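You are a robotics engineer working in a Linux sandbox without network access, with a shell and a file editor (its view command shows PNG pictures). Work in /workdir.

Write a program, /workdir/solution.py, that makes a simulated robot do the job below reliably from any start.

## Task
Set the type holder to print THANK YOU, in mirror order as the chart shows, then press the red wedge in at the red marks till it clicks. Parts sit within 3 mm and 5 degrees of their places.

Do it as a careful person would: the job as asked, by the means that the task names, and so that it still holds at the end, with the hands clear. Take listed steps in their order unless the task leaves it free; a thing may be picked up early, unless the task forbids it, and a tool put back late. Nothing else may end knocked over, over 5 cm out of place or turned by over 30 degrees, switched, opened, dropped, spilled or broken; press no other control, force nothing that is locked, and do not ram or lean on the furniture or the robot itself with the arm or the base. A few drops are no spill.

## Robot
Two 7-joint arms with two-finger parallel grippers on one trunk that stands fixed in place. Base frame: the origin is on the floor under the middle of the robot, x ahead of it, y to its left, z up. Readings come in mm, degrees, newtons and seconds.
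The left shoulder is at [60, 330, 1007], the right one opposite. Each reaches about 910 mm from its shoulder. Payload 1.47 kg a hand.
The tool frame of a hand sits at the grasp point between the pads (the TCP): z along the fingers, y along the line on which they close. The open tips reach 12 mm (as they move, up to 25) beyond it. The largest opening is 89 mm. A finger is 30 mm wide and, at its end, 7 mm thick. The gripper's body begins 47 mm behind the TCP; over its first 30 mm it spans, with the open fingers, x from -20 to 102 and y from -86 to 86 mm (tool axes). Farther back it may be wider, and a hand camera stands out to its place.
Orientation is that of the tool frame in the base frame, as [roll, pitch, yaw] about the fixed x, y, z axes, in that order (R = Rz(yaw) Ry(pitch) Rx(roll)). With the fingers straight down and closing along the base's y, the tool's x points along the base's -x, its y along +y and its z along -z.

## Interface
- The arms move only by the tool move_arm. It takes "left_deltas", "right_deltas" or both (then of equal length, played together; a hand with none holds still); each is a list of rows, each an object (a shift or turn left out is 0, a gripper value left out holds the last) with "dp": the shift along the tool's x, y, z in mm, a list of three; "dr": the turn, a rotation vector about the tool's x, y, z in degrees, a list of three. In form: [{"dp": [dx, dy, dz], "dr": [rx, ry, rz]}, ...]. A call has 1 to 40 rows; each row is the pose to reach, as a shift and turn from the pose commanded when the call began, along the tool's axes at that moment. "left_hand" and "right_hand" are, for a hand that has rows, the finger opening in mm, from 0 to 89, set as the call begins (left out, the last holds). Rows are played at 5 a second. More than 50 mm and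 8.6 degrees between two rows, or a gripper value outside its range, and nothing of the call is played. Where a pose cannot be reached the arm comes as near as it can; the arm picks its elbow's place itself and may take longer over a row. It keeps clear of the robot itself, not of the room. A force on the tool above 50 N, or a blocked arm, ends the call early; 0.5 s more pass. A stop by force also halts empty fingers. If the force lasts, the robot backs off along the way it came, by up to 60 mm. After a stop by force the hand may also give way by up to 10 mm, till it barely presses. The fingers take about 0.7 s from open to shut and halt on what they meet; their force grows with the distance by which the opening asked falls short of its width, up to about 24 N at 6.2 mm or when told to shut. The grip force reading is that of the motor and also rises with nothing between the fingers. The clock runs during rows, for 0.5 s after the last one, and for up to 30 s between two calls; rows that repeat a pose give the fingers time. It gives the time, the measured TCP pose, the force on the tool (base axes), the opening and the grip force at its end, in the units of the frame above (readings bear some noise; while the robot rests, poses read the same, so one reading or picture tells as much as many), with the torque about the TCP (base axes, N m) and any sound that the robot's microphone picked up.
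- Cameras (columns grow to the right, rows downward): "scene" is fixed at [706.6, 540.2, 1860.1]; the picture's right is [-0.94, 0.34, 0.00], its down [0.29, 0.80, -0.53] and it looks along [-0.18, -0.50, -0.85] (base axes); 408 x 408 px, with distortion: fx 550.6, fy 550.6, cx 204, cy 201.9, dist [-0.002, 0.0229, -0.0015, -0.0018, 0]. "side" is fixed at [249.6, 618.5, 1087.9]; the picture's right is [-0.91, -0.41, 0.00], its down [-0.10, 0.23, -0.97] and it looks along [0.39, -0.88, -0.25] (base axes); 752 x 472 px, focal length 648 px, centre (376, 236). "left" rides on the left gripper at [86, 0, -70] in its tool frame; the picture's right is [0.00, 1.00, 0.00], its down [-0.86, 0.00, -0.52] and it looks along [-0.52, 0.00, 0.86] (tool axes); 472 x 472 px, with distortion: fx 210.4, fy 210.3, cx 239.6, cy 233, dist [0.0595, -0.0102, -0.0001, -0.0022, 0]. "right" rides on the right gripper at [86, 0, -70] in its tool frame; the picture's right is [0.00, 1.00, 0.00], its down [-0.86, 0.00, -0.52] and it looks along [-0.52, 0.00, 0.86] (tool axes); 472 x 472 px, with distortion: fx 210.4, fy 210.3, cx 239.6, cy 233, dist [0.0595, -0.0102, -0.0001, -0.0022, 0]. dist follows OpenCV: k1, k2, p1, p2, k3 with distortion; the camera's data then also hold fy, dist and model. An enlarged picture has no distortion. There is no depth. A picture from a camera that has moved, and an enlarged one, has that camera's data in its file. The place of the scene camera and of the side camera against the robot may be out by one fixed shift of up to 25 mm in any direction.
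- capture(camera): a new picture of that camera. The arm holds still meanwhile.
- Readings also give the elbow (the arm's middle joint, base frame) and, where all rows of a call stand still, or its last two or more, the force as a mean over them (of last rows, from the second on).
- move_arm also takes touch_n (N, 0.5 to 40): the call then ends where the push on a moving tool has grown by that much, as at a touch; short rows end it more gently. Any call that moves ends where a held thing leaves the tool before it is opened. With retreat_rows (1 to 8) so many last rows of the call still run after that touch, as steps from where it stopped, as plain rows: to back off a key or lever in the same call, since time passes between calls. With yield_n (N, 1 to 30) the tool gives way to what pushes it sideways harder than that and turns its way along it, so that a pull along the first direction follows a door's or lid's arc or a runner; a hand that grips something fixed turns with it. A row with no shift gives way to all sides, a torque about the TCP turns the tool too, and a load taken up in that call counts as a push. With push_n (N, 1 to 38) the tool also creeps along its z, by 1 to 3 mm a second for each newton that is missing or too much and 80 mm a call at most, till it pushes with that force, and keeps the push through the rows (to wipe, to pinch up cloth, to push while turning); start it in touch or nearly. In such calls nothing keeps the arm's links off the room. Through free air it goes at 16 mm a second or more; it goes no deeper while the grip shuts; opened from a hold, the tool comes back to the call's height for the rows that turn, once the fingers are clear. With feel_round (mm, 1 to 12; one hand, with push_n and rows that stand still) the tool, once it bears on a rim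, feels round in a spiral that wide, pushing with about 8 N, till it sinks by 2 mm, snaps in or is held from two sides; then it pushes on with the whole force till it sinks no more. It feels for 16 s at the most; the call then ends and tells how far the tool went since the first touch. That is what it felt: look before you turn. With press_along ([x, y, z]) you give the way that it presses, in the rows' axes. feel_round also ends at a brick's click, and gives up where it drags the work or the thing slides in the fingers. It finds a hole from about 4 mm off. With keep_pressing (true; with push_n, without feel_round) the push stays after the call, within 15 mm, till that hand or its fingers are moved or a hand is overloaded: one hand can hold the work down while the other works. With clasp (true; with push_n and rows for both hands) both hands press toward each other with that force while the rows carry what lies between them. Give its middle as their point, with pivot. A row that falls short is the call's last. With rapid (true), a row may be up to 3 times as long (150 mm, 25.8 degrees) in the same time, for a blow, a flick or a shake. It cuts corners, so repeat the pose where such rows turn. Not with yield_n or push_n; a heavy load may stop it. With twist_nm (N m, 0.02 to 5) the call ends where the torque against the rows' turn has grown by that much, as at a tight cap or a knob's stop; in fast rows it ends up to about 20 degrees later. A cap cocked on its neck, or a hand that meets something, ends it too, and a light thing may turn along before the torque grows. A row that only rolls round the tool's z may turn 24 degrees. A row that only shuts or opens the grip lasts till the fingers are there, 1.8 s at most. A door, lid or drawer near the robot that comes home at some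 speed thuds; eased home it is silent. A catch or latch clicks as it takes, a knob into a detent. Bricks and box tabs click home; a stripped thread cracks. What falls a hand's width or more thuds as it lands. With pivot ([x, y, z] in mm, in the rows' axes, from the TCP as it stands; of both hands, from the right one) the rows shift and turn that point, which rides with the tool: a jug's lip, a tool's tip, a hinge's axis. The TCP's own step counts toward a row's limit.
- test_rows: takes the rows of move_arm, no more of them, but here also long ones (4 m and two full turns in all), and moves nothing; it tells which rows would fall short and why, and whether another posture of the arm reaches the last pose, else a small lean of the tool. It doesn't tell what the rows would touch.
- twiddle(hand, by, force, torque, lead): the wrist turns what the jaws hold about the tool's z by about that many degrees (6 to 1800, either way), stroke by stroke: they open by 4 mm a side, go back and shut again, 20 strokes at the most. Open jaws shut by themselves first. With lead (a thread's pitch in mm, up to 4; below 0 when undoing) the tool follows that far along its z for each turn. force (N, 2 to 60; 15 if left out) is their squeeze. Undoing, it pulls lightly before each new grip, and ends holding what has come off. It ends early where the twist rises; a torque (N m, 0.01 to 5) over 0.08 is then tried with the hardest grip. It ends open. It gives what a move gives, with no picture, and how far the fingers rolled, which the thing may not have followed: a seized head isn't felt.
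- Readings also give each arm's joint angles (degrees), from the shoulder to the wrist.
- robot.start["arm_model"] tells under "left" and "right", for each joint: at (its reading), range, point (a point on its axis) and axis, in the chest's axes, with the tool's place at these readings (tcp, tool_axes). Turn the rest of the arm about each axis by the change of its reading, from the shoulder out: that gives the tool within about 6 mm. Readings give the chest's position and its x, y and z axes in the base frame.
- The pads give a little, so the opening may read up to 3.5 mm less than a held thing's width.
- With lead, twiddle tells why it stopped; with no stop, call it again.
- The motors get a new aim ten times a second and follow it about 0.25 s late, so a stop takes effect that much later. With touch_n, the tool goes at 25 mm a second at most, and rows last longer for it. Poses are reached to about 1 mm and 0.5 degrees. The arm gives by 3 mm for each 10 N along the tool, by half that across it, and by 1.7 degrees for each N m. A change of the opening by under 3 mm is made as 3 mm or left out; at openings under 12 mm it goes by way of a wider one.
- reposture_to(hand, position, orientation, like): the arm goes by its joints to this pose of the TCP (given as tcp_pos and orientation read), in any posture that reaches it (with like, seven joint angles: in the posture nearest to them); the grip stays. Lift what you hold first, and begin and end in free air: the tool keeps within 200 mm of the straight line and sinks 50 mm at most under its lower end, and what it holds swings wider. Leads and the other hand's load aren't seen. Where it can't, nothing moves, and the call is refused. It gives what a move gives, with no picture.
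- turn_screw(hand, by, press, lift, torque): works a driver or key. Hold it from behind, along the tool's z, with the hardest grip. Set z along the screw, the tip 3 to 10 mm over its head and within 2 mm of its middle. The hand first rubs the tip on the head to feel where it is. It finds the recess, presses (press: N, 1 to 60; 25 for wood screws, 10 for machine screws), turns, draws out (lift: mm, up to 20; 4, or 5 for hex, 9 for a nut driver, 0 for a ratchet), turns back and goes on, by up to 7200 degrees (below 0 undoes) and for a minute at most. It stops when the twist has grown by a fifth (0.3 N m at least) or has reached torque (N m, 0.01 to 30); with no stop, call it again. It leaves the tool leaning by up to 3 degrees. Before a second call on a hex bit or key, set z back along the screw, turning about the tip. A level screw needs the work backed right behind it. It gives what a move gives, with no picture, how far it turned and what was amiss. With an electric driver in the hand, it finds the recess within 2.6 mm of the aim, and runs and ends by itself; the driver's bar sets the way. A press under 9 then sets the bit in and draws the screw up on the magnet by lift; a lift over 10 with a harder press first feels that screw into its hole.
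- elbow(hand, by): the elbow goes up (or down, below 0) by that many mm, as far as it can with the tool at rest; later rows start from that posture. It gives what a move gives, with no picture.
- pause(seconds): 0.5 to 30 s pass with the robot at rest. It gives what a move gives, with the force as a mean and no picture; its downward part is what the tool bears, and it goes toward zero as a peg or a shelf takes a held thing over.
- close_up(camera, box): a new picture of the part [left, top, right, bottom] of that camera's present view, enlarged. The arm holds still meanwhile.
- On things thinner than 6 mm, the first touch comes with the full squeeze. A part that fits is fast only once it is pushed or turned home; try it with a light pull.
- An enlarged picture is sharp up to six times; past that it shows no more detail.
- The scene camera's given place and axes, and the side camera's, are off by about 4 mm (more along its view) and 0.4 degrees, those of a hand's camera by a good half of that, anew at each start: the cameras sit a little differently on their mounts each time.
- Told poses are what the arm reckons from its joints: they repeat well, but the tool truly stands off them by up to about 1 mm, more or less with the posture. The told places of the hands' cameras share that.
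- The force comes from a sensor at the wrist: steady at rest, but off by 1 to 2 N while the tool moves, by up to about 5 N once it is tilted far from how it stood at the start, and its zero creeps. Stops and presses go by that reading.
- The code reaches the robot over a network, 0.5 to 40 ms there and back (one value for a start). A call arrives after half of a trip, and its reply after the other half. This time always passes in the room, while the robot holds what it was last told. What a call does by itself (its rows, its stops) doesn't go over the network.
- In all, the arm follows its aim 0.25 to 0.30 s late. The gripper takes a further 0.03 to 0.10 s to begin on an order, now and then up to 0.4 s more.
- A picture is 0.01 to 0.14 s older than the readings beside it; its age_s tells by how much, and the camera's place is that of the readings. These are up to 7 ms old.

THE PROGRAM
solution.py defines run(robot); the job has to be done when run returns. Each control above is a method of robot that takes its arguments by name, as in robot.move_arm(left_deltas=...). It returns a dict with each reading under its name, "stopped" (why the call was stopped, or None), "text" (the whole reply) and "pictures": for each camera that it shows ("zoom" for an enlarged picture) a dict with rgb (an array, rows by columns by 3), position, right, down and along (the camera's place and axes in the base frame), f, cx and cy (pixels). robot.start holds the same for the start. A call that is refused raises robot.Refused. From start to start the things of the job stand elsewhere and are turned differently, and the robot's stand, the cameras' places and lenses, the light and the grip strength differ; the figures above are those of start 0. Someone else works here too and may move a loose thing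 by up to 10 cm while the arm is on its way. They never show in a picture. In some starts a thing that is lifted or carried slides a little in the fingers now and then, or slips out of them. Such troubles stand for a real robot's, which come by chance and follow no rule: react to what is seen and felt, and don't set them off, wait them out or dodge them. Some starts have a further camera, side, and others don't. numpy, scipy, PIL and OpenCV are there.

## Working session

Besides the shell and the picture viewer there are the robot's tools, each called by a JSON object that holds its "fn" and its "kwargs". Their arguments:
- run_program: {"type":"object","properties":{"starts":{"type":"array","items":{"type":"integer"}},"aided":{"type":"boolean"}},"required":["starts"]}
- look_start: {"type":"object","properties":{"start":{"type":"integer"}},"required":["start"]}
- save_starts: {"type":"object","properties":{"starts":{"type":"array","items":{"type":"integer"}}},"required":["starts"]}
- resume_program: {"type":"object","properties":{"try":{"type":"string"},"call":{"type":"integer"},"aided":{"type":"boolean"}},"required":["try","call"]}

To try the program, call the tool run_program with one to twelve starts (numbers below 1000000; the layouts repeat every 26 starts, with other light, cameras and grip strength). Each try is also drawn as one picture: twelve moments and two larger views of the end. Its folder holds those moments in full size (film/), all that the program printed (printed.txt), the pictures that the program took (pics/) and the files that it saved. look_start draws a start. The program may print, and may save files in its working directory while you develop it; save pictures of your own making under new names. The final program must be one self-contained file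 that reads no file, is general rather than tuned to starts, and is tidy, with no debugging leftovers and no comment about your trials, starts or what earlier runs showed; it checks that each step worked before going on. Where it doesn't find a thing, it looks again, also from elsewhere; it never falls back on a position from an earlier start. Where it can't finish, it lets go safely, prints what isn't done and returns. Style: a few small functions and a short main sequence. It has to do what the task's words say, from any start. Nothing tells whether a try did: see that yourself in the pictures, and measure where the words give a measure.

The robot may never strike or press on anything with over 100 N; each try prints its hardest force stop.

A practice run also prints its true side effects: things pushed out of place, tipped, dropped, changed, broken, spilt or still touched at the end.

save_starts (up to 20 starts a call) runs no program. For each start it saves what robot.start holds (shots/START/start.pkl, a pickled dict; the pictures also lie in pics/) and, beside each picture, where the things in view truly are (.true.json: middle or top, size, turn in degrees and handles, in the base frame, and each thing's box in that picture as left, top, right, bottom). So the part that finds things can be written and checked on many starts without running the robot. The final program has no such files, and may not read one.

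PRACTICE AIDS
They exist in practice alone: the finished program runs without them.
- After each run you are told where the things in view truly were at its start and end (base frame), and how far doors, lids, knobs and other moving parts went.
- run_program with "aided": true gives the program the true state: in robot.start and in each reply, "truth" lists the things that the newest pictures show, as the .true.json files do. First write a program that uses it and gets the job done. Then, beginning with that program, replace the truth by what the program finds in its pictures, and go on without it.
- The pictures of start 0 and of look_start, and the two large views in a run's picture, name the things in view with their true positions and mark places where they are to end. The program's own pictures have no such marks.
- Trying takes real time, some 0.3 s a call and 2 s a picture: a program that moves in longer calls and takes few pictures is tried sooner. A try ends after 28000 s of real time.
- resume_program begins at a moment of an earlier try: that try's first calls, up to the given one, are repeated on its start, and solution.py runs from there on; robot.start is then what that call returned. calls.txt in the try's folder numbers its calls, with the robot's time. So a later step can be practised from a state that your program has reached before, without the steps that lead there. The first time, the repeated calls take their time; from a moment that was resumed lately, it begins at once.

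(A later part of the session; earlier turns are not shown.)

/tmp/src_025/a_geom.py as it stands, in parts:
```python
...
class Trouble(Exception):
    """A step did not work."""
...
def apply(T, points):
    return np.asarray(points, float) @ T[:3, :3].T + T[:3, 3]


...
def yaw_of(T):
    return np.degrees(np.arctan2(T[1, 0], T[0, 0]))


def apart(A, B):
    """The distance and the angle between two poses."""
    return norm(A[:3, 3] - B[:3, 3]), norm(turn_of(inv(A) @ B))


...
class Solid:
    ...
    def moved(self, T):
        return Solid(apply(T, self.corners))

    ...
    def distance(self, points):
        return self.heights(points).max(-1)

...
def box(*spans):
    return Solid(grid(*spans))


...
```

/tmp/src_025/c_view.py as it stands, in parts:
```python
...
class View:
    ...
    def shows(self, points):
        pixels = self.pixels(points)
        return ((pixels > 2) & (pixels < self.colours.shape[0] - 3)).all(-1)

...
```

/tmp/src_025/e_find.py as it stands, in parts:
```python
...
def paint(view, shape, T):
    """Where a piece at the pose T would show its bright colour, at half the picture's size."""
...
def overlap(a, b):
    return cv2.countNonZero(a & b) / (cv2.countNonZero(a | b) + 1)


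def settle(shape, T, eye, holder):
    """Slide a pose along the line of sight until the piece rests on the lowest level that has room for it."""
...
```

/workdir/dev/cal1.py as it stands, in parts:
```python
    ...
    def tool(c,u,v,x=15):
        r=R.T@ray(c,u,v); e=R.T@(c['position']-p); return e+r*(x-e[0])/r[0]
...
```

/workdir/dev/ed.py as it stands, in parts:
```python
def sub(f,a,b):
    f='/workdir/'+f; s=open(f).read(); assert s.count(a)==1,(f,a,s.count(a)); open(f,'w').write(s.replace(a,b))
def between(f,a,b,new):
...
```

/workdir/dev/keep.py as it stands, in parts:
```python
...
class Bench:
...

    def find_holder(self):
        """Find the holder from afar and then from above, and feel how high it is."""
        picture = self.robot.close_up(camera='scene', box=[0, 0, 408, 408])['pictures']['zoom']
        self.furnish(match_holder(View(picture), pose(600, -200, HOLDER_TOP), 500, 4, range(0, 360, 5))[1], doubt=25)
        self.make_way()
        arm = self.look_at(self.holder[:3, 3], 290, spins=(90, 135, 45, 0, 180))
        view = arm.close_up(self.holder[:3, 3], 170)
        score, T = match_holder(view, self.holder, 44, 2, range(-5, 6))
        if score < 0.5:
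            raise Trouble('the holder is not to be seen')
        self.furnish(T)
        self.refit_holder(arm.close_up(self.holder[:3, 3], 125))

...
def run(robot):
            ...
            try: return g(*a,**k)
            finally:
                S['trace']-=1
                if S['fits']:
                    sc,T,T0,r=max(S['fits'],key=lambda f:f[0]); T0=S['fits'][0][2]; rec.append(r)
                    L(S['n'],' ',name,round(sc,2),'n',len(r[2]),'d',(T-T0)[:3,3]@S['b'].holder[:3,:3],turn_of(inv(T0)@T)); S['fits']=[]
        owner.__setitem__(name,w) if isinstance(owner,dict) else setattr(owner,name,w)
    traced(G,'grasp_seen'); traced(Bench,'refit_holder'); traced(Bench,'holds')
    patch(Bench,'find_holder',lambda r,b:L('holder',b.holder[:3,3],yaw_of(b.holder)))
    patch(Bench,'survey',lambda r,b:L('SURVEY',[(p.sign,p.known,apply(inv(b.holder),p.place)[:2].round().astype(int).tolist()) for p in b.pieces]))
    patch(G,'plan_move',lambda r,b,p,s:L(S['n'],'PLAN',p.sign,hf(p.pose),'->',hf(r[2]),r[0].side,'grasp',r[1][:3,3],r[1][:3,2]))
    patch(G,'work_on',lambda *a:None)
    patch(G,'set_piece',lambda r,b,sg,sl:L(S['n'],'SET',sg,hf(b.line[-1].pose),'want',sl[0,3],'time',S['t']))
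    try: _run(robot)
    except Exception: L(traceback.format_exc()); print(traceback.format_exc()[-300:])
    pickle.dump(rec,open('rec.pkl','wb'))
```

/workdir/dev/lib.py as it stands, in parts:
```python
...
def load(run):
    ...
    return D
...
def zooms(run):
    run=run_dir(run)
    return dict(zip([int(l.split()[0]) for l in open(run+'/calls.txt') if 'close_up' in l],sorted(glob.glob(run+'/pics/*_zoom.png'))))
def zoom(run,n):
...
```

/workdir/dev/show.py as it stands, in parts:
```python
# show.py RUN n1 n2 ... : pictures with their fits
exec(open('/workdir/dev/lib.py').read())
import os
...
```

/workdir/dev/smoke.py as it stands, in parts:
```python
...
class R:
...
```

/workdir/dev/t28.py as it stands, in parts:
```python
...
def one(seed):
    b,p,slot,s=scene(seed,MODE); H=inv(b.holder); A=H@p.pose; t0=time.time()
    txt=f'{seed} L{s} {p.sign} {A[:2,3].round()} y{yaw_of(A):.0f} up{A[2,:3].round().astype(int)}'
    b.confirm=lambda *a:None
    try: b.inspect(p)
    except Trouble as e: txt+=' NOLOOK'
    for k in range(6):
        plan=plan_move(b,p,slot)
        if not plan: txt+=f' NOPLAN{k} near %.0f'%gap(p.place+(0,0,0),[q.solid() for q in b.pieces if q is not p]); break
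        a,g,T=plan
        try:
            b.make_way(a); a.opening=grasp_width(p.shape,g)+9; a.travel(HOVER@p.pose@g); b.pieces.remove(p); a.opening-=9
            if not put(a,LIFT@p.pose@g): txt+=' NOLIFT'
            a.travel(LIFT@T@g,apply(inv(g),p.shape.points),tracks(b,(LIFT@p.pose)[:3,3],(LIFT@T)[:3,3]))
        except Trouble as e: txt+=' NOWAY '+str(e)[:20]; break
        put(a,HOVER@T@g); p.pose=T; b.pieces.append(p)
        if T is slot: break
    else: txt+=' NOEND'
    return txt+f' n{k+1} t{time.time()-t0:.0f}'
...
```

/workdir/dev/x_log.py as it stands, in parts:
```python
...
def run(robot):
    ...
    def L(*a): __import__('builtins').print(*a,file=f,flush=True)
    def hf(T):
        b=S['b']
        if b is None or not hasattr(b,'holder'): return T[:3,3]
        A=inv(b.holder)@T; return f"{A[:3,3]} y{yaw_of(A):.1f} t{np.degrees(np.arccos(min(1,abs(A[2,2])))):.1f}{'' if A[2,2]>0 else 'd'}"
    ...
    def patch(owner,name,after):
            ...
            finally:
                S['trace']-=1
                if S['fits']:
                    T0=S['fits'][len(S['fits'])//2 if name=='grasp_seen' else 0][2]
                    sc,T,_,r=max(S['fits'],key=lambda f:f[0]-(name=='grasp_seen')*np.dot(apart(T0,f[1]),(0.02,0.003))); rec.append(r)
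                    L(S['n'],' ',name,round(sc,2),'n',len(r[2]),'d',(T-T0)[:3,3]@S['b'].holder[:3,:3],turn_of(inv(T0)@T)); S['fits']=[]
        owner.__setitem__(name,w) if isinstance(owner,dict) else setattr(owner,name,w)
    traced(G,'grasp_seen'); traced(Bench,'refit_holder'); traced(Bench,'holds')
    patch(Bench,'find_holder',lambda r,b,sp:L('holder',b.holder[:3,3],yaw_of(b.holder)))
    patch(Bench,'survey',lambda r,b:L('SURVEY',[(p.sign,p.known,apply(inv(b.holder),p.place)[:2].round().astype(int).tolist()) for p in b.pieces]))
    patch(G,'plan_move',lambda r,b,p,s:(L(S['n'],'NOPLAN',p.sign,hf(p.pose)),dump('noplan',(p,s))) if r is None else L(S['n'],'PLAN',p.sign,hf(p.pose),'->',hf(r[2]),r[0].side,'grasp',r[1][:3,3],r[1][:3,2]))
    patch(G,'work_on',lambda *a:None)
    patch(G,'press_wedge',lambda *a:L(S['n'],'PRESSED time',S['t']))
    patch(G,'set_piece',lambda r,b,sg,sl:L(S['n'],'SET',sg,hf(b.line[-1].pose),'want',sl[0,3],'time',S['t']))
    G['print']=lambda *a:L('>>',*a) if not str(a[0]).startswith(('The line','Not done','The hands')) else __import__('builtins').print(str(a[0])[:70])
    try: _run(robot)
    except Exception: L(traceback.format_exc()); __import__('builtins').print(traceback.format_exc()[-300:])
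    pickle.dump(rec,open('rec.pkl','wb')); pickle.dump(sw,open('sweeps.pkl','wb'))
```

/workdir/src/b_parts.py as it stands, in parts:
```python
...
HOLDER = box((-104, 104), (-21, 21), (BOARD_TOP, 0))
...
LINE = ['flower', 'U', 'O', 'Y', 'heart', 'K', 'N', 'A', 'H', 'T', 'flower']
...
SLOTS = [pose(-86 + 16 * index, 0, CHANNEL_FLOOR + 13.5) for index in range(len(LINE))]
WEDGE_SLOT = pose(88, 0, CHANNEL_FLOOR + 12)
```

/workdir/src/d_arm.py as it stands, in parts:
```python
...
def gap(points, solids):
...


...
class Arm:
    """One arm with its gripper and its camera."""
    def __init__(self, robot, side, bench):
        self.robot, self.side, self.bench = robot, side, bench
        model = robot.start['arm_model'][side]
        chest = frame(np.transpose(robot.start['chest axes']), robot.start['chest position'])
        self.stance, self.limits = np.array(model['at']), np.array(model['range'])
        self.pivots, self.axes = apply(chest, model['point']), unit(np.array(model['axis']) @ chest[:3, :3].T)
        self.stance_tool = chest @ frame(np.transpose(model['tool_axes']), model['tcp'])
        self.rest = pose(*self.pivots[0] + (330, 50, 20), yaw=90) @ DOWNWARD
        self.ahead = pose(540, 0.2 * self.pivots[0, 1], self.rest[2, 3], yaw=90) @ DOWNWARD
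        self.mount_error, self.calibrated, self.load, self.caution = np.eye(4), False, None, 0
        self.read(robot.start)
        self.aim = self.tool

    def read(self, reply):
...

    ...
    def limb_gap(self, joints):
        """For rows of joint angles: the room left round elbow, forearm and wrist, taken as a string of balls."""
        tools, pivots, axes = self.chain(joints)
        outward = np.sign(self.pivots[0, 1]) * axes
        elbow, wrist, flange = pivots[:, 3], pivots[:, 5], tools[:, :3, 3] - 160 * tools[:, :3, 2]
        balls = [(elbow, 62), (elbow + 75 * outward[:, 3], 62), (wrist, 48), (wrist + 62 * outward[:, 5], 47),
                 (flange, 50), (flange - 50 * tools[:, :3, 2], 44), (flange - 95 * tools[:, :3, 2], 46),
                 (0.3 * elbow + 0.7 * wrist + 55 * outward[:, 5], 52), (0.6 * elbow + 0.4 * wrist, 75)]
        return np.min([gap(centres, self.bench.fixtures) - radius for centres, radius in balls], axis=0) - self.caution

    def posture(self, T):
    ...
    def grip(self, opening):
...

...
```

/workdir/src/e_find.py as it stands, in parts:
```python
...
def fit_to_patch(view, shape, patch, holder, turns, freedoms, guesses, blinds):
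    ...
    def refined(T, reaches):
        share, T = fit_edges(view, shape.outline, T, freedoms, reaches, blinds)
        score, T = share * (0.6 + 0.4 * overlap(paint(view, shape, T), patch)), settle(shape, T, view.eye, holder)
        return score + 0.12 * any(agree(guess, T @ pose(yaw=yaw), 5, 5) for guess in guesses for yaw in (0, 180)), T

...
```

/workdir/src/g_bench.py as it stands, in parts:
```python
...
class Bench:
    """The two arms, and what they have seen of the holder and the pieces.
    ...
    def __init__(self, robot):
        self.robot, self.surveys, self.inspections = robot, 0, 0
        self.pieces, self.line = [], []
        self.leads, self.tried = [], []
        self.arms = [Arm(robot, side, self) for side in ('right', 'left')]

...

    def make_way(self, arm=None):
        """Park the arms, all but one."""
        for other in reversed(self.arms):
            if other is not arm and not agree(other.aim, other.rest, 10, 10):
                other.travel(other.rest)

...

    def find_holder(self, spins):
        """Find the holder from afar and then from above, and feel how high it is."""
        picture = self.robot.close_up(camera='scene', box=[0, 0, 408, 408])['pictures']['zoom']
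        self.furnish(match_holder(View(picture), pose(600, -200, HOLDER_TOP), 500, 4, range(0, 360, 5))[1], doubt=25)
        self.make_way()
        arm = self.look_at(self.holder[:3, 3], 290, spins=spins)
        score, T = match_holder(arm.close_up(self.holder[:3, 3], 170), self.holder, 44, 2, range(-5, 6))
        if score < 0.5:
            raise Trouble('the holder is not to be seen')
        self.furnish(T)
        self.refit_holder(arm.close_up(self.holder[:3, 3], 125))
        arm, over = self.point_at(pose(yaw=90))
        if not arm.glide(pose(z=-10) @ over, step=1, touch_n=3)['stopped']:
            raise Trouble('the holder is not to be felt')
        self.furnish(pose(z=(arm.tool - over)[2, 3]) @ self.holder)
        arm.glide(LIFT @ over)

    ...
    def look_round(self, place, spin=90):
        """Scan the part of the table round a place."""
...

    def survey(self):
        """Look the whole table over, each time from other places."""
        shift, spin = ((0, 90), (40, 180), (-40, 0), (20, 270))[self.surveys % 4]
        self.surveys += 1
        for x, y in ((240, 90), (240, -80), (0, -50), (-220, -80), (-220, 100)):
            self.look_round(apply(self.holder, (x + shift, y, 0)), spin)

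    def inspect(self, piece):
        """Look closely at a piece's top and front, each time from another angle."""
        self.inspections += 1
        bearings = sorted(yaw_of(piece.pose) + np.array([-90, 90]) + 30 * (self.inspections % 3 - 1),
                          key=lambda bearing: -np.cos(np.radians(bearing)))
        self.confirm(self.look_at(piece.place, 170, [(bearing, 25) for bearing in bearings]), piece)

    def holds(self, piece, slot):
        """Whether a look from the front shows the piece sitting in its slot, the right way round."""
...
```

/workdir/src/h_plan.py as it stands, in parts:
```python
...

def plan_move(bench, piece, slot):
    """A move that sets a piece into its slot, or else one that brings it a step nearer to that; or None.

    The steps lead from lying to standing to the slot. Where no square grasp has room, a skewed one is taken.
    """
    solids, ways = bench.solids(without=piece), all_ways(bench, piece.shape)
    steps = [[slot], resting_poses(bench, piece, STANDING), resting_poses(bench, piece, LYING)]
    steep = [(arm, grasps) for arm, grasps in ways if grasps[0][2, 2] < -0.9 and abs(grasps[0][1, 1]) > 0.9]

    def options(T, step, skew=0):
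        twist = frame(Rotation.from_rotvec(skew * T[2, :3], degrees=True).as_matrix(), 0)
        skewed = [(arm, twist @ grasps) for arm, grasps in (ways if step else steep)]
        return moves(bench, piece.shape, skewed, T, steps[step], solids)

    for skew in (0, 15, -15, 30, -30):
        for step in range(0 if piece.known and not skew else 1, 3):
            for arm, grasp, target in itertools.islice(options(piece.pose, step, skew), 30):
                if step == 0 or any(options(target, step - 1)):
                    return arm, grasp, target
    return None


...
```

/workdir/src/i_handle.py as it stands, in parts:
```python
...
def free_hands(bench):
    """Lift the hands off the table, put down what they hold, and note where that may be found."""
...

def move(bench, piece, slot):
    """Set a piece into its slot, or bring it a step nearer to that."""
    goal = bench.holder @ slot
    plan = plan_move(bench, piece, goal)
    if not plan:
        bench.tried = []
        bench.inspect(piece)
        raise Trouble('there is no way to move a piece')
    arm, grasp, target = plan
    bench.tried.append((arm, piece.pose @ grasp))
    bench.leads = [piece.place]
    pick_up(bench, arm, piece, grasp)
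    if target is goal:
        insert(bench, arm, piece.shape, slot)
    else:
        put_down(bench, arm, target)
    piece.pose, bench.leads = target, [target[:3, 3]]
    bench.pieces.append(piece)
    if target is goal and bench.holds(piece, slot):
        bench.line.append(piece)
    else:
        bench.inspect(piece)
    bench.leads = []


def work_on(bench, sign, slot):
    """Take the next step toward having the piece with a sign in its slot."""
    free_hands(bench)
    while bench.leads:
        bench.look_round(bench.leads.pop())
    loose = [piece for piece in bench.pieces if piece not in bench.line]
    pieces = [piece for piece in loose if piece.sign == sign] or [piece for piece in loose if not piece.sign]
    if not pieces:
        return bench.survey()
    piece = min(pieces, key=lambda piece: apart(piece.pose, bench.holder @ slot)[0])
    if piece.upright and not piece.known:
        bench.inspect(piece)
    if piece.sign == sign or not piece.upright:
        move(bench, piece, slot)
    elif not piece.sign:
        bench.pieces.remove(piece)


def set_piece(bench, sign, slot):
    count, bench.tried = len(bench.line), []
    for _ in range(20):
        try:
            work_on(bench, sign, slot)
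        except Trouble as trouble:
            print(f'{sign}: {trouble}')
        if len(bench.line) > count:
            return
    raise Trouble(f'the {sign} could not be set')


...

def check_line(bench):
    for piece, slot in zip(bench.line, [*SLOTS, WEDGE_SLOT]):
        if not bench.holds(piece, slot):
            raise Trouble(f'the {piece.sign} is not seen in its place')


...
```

```bash
cd /workdir && cat > /tmp/e.py <<'E'
exec(open('/workdir/dev/ed.py').read())
f='src/d_arm.py'
sub(f,"        self.mount_error, self.calibrated, self.load, self.caution =","        self.berth = box((-65, 120), (-70, 70), (-330, 30)).moved(self.rest)\n        self.mount_error, self.calibrated, self.load, self.caution =")
sub(f,"        return np.min([gap(centres, self.bench.fixtures) - radius for centres, radius in balls], axis=0) - self.caution\n",
"""        solids = self.bench.fixtures + [other.berth for other in self.bench.arms if other is not self]
        return np.min([gap(centres, solids) - radius for centres, radius in balls], axis=0) - self.caution
""")
f='src/e_find.py'
sub(f,"""        score, T = share * (0.6 + 0.4 * overlap(paint(view, shape, T), patch)), settle(shape, T, view.eye, holder)
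""","""        score = share * view.shows(apply(T, shape.points)).mean() * (0.6 + 0.4 * overlap(paint(view, shape, T), patch))
        T = settle(shape, T, view.eye, holder)
""")
f='src/g_bench.py'
sub(f,"""        self.robot, self.surveys, self.inspections = robot, 0, 0
        self.pieces, self.line = [], []
        self.leads, self.tried = [], []
""","""        self.robot, self.holder, self.fixtures = robot, None, []
        self.pieces, self.line, self.leads, self.tried = [], [], [], []
        self.holder_spins = itertools.cycle([(90, 135, 45, 0, 180), (180, 135, 90, 0), (0, 45, 90, 180)])
        self.survey_stands = itertools.cycle([(0, 90), (40, 180), (-40, 0), (20, 270)])
        self.inspection_angles = itertools.cycle([0, 30, -30])
""")
sub(f,"def find_holder(self, spins):","def find_holder(self):")
sub(f,"290, spins=spins)\n        score","290, spins=next(self.holder_spins))\n        score")
sub(f,"""        shift, spin = ((0, 90), (40, 180), (-40, 0), (20, 270))[self.surveys % 4]
        self.surveys += 1
""","""        shift, spin = next(self.survey_stands)
""")
sub(f,"""        self.inspections += 1
        bearings = sorted(yaw_of(piece.pose) + np.array([-90, 90]) + 30 * (self.inspections % 3 - 1),
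""","""        bearings = sorted(yaw_of(piece.pose) + np.array([-90, 90]) + next(self.inspection_angles),
""")
sub(f,"""    def make_way(self""","""    def on_holder(self, piece):
        return HOLDER.distance(apply(inv(self.holder), piece.place) * (1, 1, 0)) < 1

    def make_way(self""")
f='src/h_plan.py'
sub(f,"def plan_move(bench, piece, slot):","def plan_move(bench, piece, slot, is_due):")
sub(f,'''"""A move that sets a piece into its slot, or else one that brings it a step nearer to that; or None.''','''"""A move that sets a piece into a slot if it is due, or else one that brings it a step nearer to that; or None.''')
sub(f,"range(0 if piece.known and not skew else 1, 3)","range(0 if is_due and not skew else 1, 3)")
f='src/i_handle.py'
sub(f,"def move(bench, piece, slot):\n    \"\"\"Set a piece into its slot, or bring it a step nearer to that.\"\"\"","def move(bench, piece, slot, is_due):\n    \"\"\"Set a piece into a slot if it is due, or bring it a step nearer to that.\"\"\"")
sub(f,"plan_move(bench, piece, goal)","plan_move(bench, piece, goal, is_due)")
between(f,"def work_on","def set_piece",'''def work_on(bench, sign, slot):
    """Take the next step toward having the piece with a sign in its slot; strays on the holder come first."""
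    free_hands(bench)
    while bench.leads:
        bench.look_round(bench.leads.pop())
    loose = [piece for piece in bench.pieces if piece not in bench.line]
    pieces = ([piece for piece in loose if bench.on_holder(piece)] or [piece for piece in loose if piece.sign == sign]
              or [piece for piece in loose if not piece.sign])
    if not pieces:
        return bench.survey()
    piece = min(pieces, key=lambda piece: apart(piece.pose, bench.holder @ slot)[0])
    if piece.upright and not piece.known:
        bench.inspect(piece)
    if piece.sign == sign or not piece.upright or bench.on_holder(piece):
        move(bench, piece, slot, piece.known and piece.sign == sign)
    elif not piece.sign:
        bench.pieces.remove(piece)


''')
between(f,"def check_line",None,'''def proofread(bench):
    for piece, slot in zip(bench.line, [*SLOTS, WEDGE_SLOT]):
        if not bench.holds(piece, slot):
            raise Trouble(f'the {piece.sign} is not seen in its place')


def clear_hands(bench):
    free_hands(bench)
    bench.make_way()


# ---------------------------------------------------------------- the job

def persist(step, bench):
    """Give a step three tries."""
    for _ in range(2):
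        try:
            return step(bench)
        except Trouble as trouble:
            print(f'{trouble}; trying again')
    return step(bench)


def run(robot):
    bench, order = Bench(robot), [*LINE, 'wedge']
    try:
        persist(Bench.find_holder, bench)
        for sign, slot in zip(order, [*SLOTS, WEDGE_SLOT]):
            set_piece(bench, sign, slot)
        persist(press_wedge, bench)
        persist(proofread, bench)
        print('The line is set and the wedge has clicked.')
    except Trouble as trouble:
        print(f'Not done: {trouble}. Pieces still to be set: {order[len(bench.line):]}.')
    try:
        persist(clear_hands, bench)
    except Trouble as trouble:
        print(f'The hands are not parked: {trouble}.')
''')
f='dev/x_log.py'
sub(f,"lambda r,b,sp:L('holder'","lambda r,b:L('holder'")
sub(f,"patch(G,'plan_move',lambda r,b,p,s:","patch(G,'plan_move',lambda r,b,p,s,d:")
sub(f,"if b is None or not hasattr(b,'holder')","if b is None or b.holder is None")
sub(f,"    G['print']=","    if 'stress' in G: stress(L,S,hf)\n    G['print']=")
for f in ('dev/t27.py','dev/t28.py'): sub(f,"plan_move(b,p,slot)","plan_move(b,p,slot,True)")
for f in ('dev/show.py','dev/lib.py'):
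    sub(f,"sorted(glob.glob(run+'/pics/*_zoom.png'))","sorted(glob.glob(run+'/pics/*_zoom.png'),key=lambda f:int(f.split('/')[-1].split('_')[0]))")
E
python3 /tmp/e.py; cat > dev/x_stress.py <<'E'


# ---- dev only: lets go of the load now and then, to exercise the recovery
def stress(L,S,hf):
    rng=np.random.default_rng(int(abs(S.get('seed',0))+Arm.__dict__.get('x',0)) or None); g=Arm.sweep
    def sweep(a,joints,*x):
        g(a,joints,*x)
        if a.load and a.opening>5 and rng.uniform()<0.11:
            L(S['n'],'DROP',a.load[0].sign,hf(a.tool@inv(a.load[1]))); a.grip(a.opening+8); a.grip(0); raise Trouble('dropped on purpose')
    Arm.sweep=sweep
E
bash dev/build.sh dev/x_stress.py dev/x_log.py && python3 dev/smoke.py; tail -2 /tmp/smoke/log.txt; cat dev/sum.py
```

```text
1281 solution.py
smoke ok
33   tr l [  0. -70. 220.] y90.0 t0.0d [42 48  0 43  0 89 42] 
34   gl l [  0. -70. 220.] y90.0 t0.0d e [0. 0. 0.] F [0. 0. 0.] w 88.7   
# sum.py RUNPREFIX : digest of the logs
import sys,glob,re,collections
for d in sorted(glob.glob('/workdir/runs/'+sys.argv[1]+'*'),key=lambda d:(d[:17],int(d.split('start')[1]))):
    try: L=open(d+'/log.txt').read().split('\n')
    except OSError: continue
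    s=int(d.split('start')[1]); n=sum(' SET ' in l for l in L); t=[l.split()[-1] for l in L if 'PRESSED' in l]
    print(f"== {d[14:]} L{s%26} set {n} plans {sum(' PLAN ' in l for l in L)} surveys {sum(l.startswith('SURVEY') for l in L)} pressed {t} calF {sum(l.startswith('cal') and 'False' in l for l in L)}")
    ev=[l[:110] for l in L if '!! work_on' in l or 'NOPLAN' in l or 'Error' in l or 'trying again' in l or '!! set_piece' in l]
    ev+=[l.split()[0]+' '+l[l.index('HEARD'):] for l in L if 'HEARD' in l and 'snap' not in l]
    for l in ev[:int(sys.argv[2]) if len(sys.argv)>2 else 8]: print('    ',l.replace('!! work_on ',''))
```

{"fn": "run_program", "kwargs": {"starts": [44,45,50,52,54]}}

```text
start 44: the program ran to its end; ended at 1395 s after 1018 calls; force stops 0; side effects: none; picture: runs/032_start44/film.png
truly, at the start (base frame, mm): flower block middle [609.0, -101.0, 762.0], turned -119.0 degrees; letter u block middle [678.0, 150.0, 748.0], turned 100.0 degrees; letter o block middle [570.0, -415.0, 753.0], turned 34.0 degrees; letter y block middle [573.0, -25.0, 753.0], turned 43.0 degrees; heart block middle [579.0, -223.0, 753.0], turned 140.0 degrees; letter k block middle [571.0, 82.0, 753.0], turned 80.0 degrees; letter n block middle [577.0, -351.0, 753.0], turned -103.0 degrees; letter a block middle [620.0, -52.0, 762.0], turned 76.0 degrees; letter h block middle [680.0, -377.0, 762.0], turned 14.0 degrees; letter t block middle [777.0, 121.0, 762.0], turned -109.0 degrees; flower block middle [730.0, -387.0, 762.0], turned 138.0 degrees; red wedge middle [713.0, -431.0, 755.0], turned -111.0 degrees; type holder middle [681.0, -155.0, 761.0], turned -90.0 degrees; cream washer middle [592.0, 210.0, 758.0], turned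 -90.0 degrees; cream washer middle [592.0, 270.0, 758.0], turned -90.0 degrees
truly, at the end (base frame, mm): flower block middle [681.0, -68.0, 776.0], turned -90.0 degrees; letter u block middle [681.0, -84.0, 776.0], turned -90.0 degrees; letter o block middle [681.0, -100.0, 776.0], turned -90.0 degrees; letter y block middle [681.0, -116.0, 776.0], turned -90.0 degrees; heart block middle [681.0, -132.0, 776.0], turned -90.0 degrees; letter k block middle [681.0, -148.0, 776.0], turned -90.0 degrees; letter n block middle [681.0, -164.0, 776.0], turned -90.0 degrees; letter a block middle [681.0, -180.0, 776.0], turned -90.0 degrees; letter h block middle [681.0, -214.0, 775.0], turned -5.0 degrees; letter t block middle [777.0, 121.0, 762.0], turned -109.0 degrees; flower block middle [730.0, -387.0, 762.0], turned 138.0 degrees; red wedge middle [713.0, -431.0, 755.0], turned -111.0 degrees; spacer strip middle [578.0, 399.0, 758.0], turned -90.0 degrees; cream washer middle [592.0, 270.0, 758.0], turned -90.0 degrees; spacer strip middle [622.0, 399.0, 758.0], turned -90.0 degrees; spacer strip middle [578.0, 551.0, 758.0], turned -90.0 degrees
Not done: the H could not be set. Pieces still to be set: ['H', 'T', '

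start 45: the program ran to its end; ended at 1422 s after 1154 calls; force stops 0; side effects: none; picture: runs/032_start45/film.png
truly, at the start (base frame, mm): flower block middle [609.0, -304.0, 762.0], turned 70.0 degrees; letter u block middle [577.0, -114.0, 762.0], turned 78.0 degrees; letter o block middle [723.0, -325.0, 762.0], turned -118.0 degrees; letter y block middle [727.0, 107.0, 762.0], turned 61.0 degrees; heart block middle [526.0, -127.0, 753.0], turned 174.0 degrees; letter k block middle [627.0, 113.0, 762.0], turned -147.0 degrees; letter n block middle [518.0, -256.0, 753.0], turned 148.0 degrees; letter a block middle [751.0, 65.0, 762.0], turned 44.0 degrees; letter h block middle [523.0, -438.0, 753.0], turned 129.0 degrees; letter t block middle [526.0, -61.0, 753.0], turned 7.0 degrees; flower block middle [527.0, -392.0, 753.0], turned -91.0 degrees; red wedge middle [520.0, -334.0, 746.0], turned 46.0 degrees; cream washer middle [542.0, 260.0, 758.0], turned -90.0 degrees; letter e block middle [646.0, 147.0, 762.0], turned -90.0 degrees; letter s block middle [646.0, 51.0, 762.0], turned -90.0 degrees; cream washer middle [542.0, 320.0, 758.0], turned -90.0 degrees
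truly, at the end (base frame, mm): flower block middle [631.0, -18.0, 776.0], turned 90.0 degrees; letter u block middle [631.0, -34.0, 776.0], turned -90.0 degrees; letter o block middle [631.0, -50.0, 776.0], turned -90.0 degrees; letter y block middle [631.0, -66.0, 776.0], turned -90.0 degrees; heart block middle [631.0, -82.0, 776.0], turned -90.0 degrees; letter k block middle [590.0, -133.0, 762.0], turned -96.0 degrees; letter n block middle [518.0, -256.0, 753.0], turned 148.0 degrees; letter a block middle [751.0, 65.0, 762.0], turned 44.0 degrees; letter h block middle [523.0, -438.0, 753.0], turned 129.0 degrees; letter t block middle [526.0, -61.0, 753.0], turned 7.0 degrees; flower block middle [527.0, -392.0, 753.0], turned -91.0 degrees; red wedge middle [520.0, -334.0, 746.0], turned 46.0 degrees; spacer strip middle [528.0, 449.0, 758.0], turned -90.0 degrees; cream washer middle [542.0, 320.0, 758.0], turned -90.0 degrees; cream washer middle [542.0, 260.0, 758.0], turned -90.0 degrees; spacer strip middle [572.0, 449.0, 758.0], turned -90.0 degrees
Not done: the K could not be set. Pieces still to be set: ['K', 'N', '

start 50: the program ran to its end; ended at 1913 s after 1464 calls; force stops 0; side effects: none; picture: runs/032_start50/film.png
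truly, at the start (base frame, mm): flower block middle [526.0, -124.0, 753.0], turned 54.0 degrees; letter u block middle [571.0, -24.0, 762.0], turned 12.0 degrees; letter o block middle [519.0, -337.0, 753.0], turned 123.0 degrees; letter y block middle [533.0, 41.0, 753.0], turned 149.0 degrees; heart block middle [537.0, -250.0, 753.0], turned 37.0 degrees; letter k block middle [692.0, 162.0, 762.0], turned 172.0 degrees; letter n block middle [755.0, -261.0, 762.0], turned -165.0 degrees; letter a block middle [523.0, 175.0, 753.0], turned -99.0 degrees; letter h block middle [700.0, -429.0, 753.0], turned 94.0 degrees; letter t block middle [755.0, 59.0, 762.0], turned 125.0 degrees; flower block middle [530.0, -290.0, 753.0], turned 89.0 degrees; red wedge middle [610.0, -333.0, 755.0], turned 127.0 degrees; cream washer middle [542.0, 260.0, 758.0], turned -90.0 degrees; letter s block middle [646.0, 51.0, 762.0], turned -90.0 degrees; letter e block middle [646.0, 147.0, 762.0], turned -90.0 degrees; cream washer middle [542.0, 320.0, 758.0], turned -90.0 degrees
truly, at the end (base frame, mm): flower block middle [580.0, -275.0, 762.0], turned 90.0 degrees; letter u block middle [631.0, -34.0, 776.0], turned -90.0 degrees; letter o block middle [631.0, -50.0, 776.0], turned -90.0 degrees; letter y block middle [631.0, -66.0, 776.0], turned -90.0 degrees; heart block middle [631.0, -82.0, 776.0], turned -90.0 degrees; letter k block middle [631.0, -98.0, 776.0], turned -90.0 degrees; letter n block middle [631.0, -114.0, 776.0], turned -90.0 degrees; letter a block middle [631.0, -130.0, 776.0], turned -90.0 degrees; letter h block middle [631.0, -146.0, 776.0], turned -90.0 degrees; letter t block middle [869.0, 54.0, 748.0], turned -101.0 degrees; flower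 block middle [631.0, -18.0, 776.0], turned 90.0 degrees; red wedge middle [610.0, -333.0, 755.0], turned 127.0 degrees; spacer strip middle [528.0, 449.0, 758.0], turned -90.0 degrees; cream washer middle [542.0, 320.0, 758.0], turned -90.0 degrees; cream washer middle [542.0, 260.0, 758.0], turned -90.0 degrees; spacer strip middle [572.0, 449.0, 758.0], turned -90.0 degrees
Not done: the T could not be set. Pieces still to be set: ['T', 'flowe

start 52: the program ran to its end; ended at 1561 s after 1248 calls; force stops 0; side effects: ts n on the floor; picture: runs/032_start52/film.png
truly, at the start (base frame, mm): flower block middle [578.0, -201.0, 762.0], turned -60.0 degrees; letter u block middle [516.0, 24.0, 753.0], turned 15.0 degrees; letter o block middle [511.0, -80.0, 753.0], turned -102.0 degrees; letter y block middle [528.0, 77.0, 753.0], turned -62.0 degrees; heart block middle [608.0, -407.0, 753.0], turned 126.0 degrees; letter k block middle [682.0, -110.0, 762.0], turned -119.0 degrees; letter n block middle [525.0, -238.0, 748.0], turned -54.0 degrees; letter a block middle [740.0, 126.0, 762.0], turned -72.0 degrees; letter h block middle [526.0, -386.0, 748.0], turned 4.0 degrees; letter t block middle [539.0, 118.0, 751.0], turned 89.0 degrees; flower block middle [573.0, -14.0, 762.0], turned -145.0 degrees; red wedge middle [727.0, -332.0, 755.0], turned -24.0 degrees; cream washer middle [542.0, 260.0, 758.0], turned -90.0 degrees; letter s block middle [646.0, 51.0, 762.0], turned -90.0 degrees; letter e block middle [646.0, 147.0, 762.0], turned -90.0 degrees; cream washer middle [542.0, 320.0, 758.0], turned -90.0 degrees
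truly, at the end (base frame, mm): flower block middle [631.0, -18.0, 776.0], turned -90.0 degrees; letter u block middle [631.0, -34.0, 776.0], turned -90.0 degrees; letter o block middle [631.0, -50.0, 776.0], turned -90.0 degrees; letter y block middle [631.0, -66.0, 776.0], turned -90.0 degrees; heart block middle [631.0, -82.0, 776.0], turned -90.0 degrees; letter k block middle [631.0, -98.0, 776.0], turned -90.0 degrees; letter n block middle [510.0, -250.0, 8.0], turned 38.0 degrees; letter a block middle [740.0, 126.0, 762.0], turned -73.0 degrees; letter h block middle [641.0, -355.0, 762.0], turned -90.0 degrees; letter t block middle [518.0, 50.0, 753.0], turned 149.0 degrees; flower block middle [581.0, -305.0, 762.0], turned -91.0 degrees; red wedge middle [727.0, -332.0, 755.0], turned -24.0 degrees; spacer strip middle [528.0, 449.0, 758.0], turned -90.0 degrees; cream washer middle [542.0, 320.0, 758.0], turned -90.0 degrees; cream washer middle [542.0, 260.0, 758.0], turned -90.0 degrees; spacer strip middle [572.0, 449.0, 758.0], turned -90.0 degrees
Not done: the N could not be set. Pieces still to be set: ['N', 'A', '

start 54: the program ran to its end; ended at 1780 s after 1316 calls; force stops 0; side effects: none; picture: runs/032_start54/film.png
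truly, at the start (base frame, mm): flower block middle [574.0, -166.0, 762.0], turned 102.0 degrees; letter u block middle [683.0, 124.0, 762.0], turned -161.0 degrees; letter o block middle [674.0, -276.0, 762.0], turned 59.0 degrees; letter y block middle [661.0, 87.0, 762.0], turned 92.0 degrees; heart block middle [614.0, -270.0, 762.0], turned -167.0 degrees; letter k block middle [526.0, 12.0, 751.0], turned -81.0 degrees; letter n block middle [766.0, -426.0, 753.0], turned -10.0 degrees; letter a block middle [525.0, 100.0, 753.0], turned 100.0 degrees; letter h block middle [528.0, -177.0, 753.0], turned 8.0 degrees; letter t block middle [521.0, -72.0, 753.0], turned -111.0 degrees; flower block middle [739.0, -308.0, 762.0], turned -8.0 degrees; red wedge middle [681.0, -161.0, 755.0], turned -19.0 degrees; cream washer middle [542.0, 260.0, 758.0], turned -90.0 degrees; letter e block middle [646.0, 147.0, 762.0], turned -90.0 degrees; letter s block middle [646.0, 51.0, 762.0], turned -90.0 degrees; cream washer middle [542.0, 320.0, 758.0], turned -90.0 degrees
truly, at the end (base frame, mm): flower block middle [631.0, -18.0, 776.0], turned 90.0 degrees; letter u block middle [631.0, -34.0, 776.0], turned -90.0 degrees; letter o block middle [631.0, -50.0, 776.0], turned -90.0 degrees; letter y block middle [631.0, -66.0, 776.0], turned -90.0 degrees; heart block middle [631.0, -82.0, 776.0], turned -90.0 degrees; letter k block middle [631.0, -98.0, 776.0], turned -90.0 degrees; letter n block middle [631.0, -114.0, 776.0], turned -90.0 degrees; letter a block middle [631.0, -129.0, 776.0], turned -90.0 degrees; letter h block middle [631.0, -145.0, 776.0], turned -90.0 degrees; letter t block middle [631.0, -161.0, 776.0], turned -90.0 degrees; flower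 block middle [631.0, -177.0, 776.0], turned -90.0 degrees; red wedge middle [631.0, -193.0, 775.0], turned 90.0 degrees; spacer strip middle [528.0, 449.0, 758.0], turned -90.0 degrees; cream washer middle [542.0, 320.0, 758.0], turned -90.0 degrees; cream washer middle [542.0, 260.0, 758.0], turned -90.0 degrees; spacer strip middle [572.0, 449.0, 758.0], turned -90.0 degrees
The line is set and the wedge has clicked.
```

```bash
cd /workdir; ls; ls src dev; wc -l src/*.py; ls runs | tail -20
```

```text
dev
pics
runs
shots
solution.py
src
start0
v
dev:
base.py
build.sh
cal1.pkl
cal1.py
ctx.sh
e1.py
e2.py
e3.py
e4.py
e5.py
ed.py
f1.py
fake.py
keep.py
kin.py
lay.py
lib.py
m.py
mont.py
o1.py
plan1.py
show.py
showcal.py
smoke.py
sum.py
summ.py
t1.py
t10.pkl
t10.py
t11.py
t12.py
t13.py
t14.py
t15.py
t16.py
t17.py
t18.py
t19.py
t2.py
t20.py
t21.py
t22.py
t23.py
t24.py
t25.py
t26.py
t27.py
t28.py
t3.py
t4.py
t5.py
t6.py
t7.py
t8.py
t9.py
truth.py
util.py
why.py
x_collect.py
x_log.py
x_probe.py
x_probe2.py
x_probe3.py
x_stress.py

src:
a_geom.py
b_parts.py
c_view.py
d_arm.py
e_find.py
f_read.py
g_bench.py
h_plan.py
i_handle.py
  115 src/a_geom.py
   41 src/b_parts.py
  106 src/c_view.py
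  231 src/d_arm.py
  100 src/e_find.py
   48 src/f_read.py
  185 src/g_bench.py
  133 src/h_plan.py
  234 src/i_handle.py
 1193 total
025_start52
025_start54
025_start60
026_start54
027_start54
028_start54
029_start54
030_start48
030_start51
030_start54
030_start66
031_start48
031_start51
031_start54
031_start66
032_start44
032_start45
032_start50
032_start52
032_start54
```

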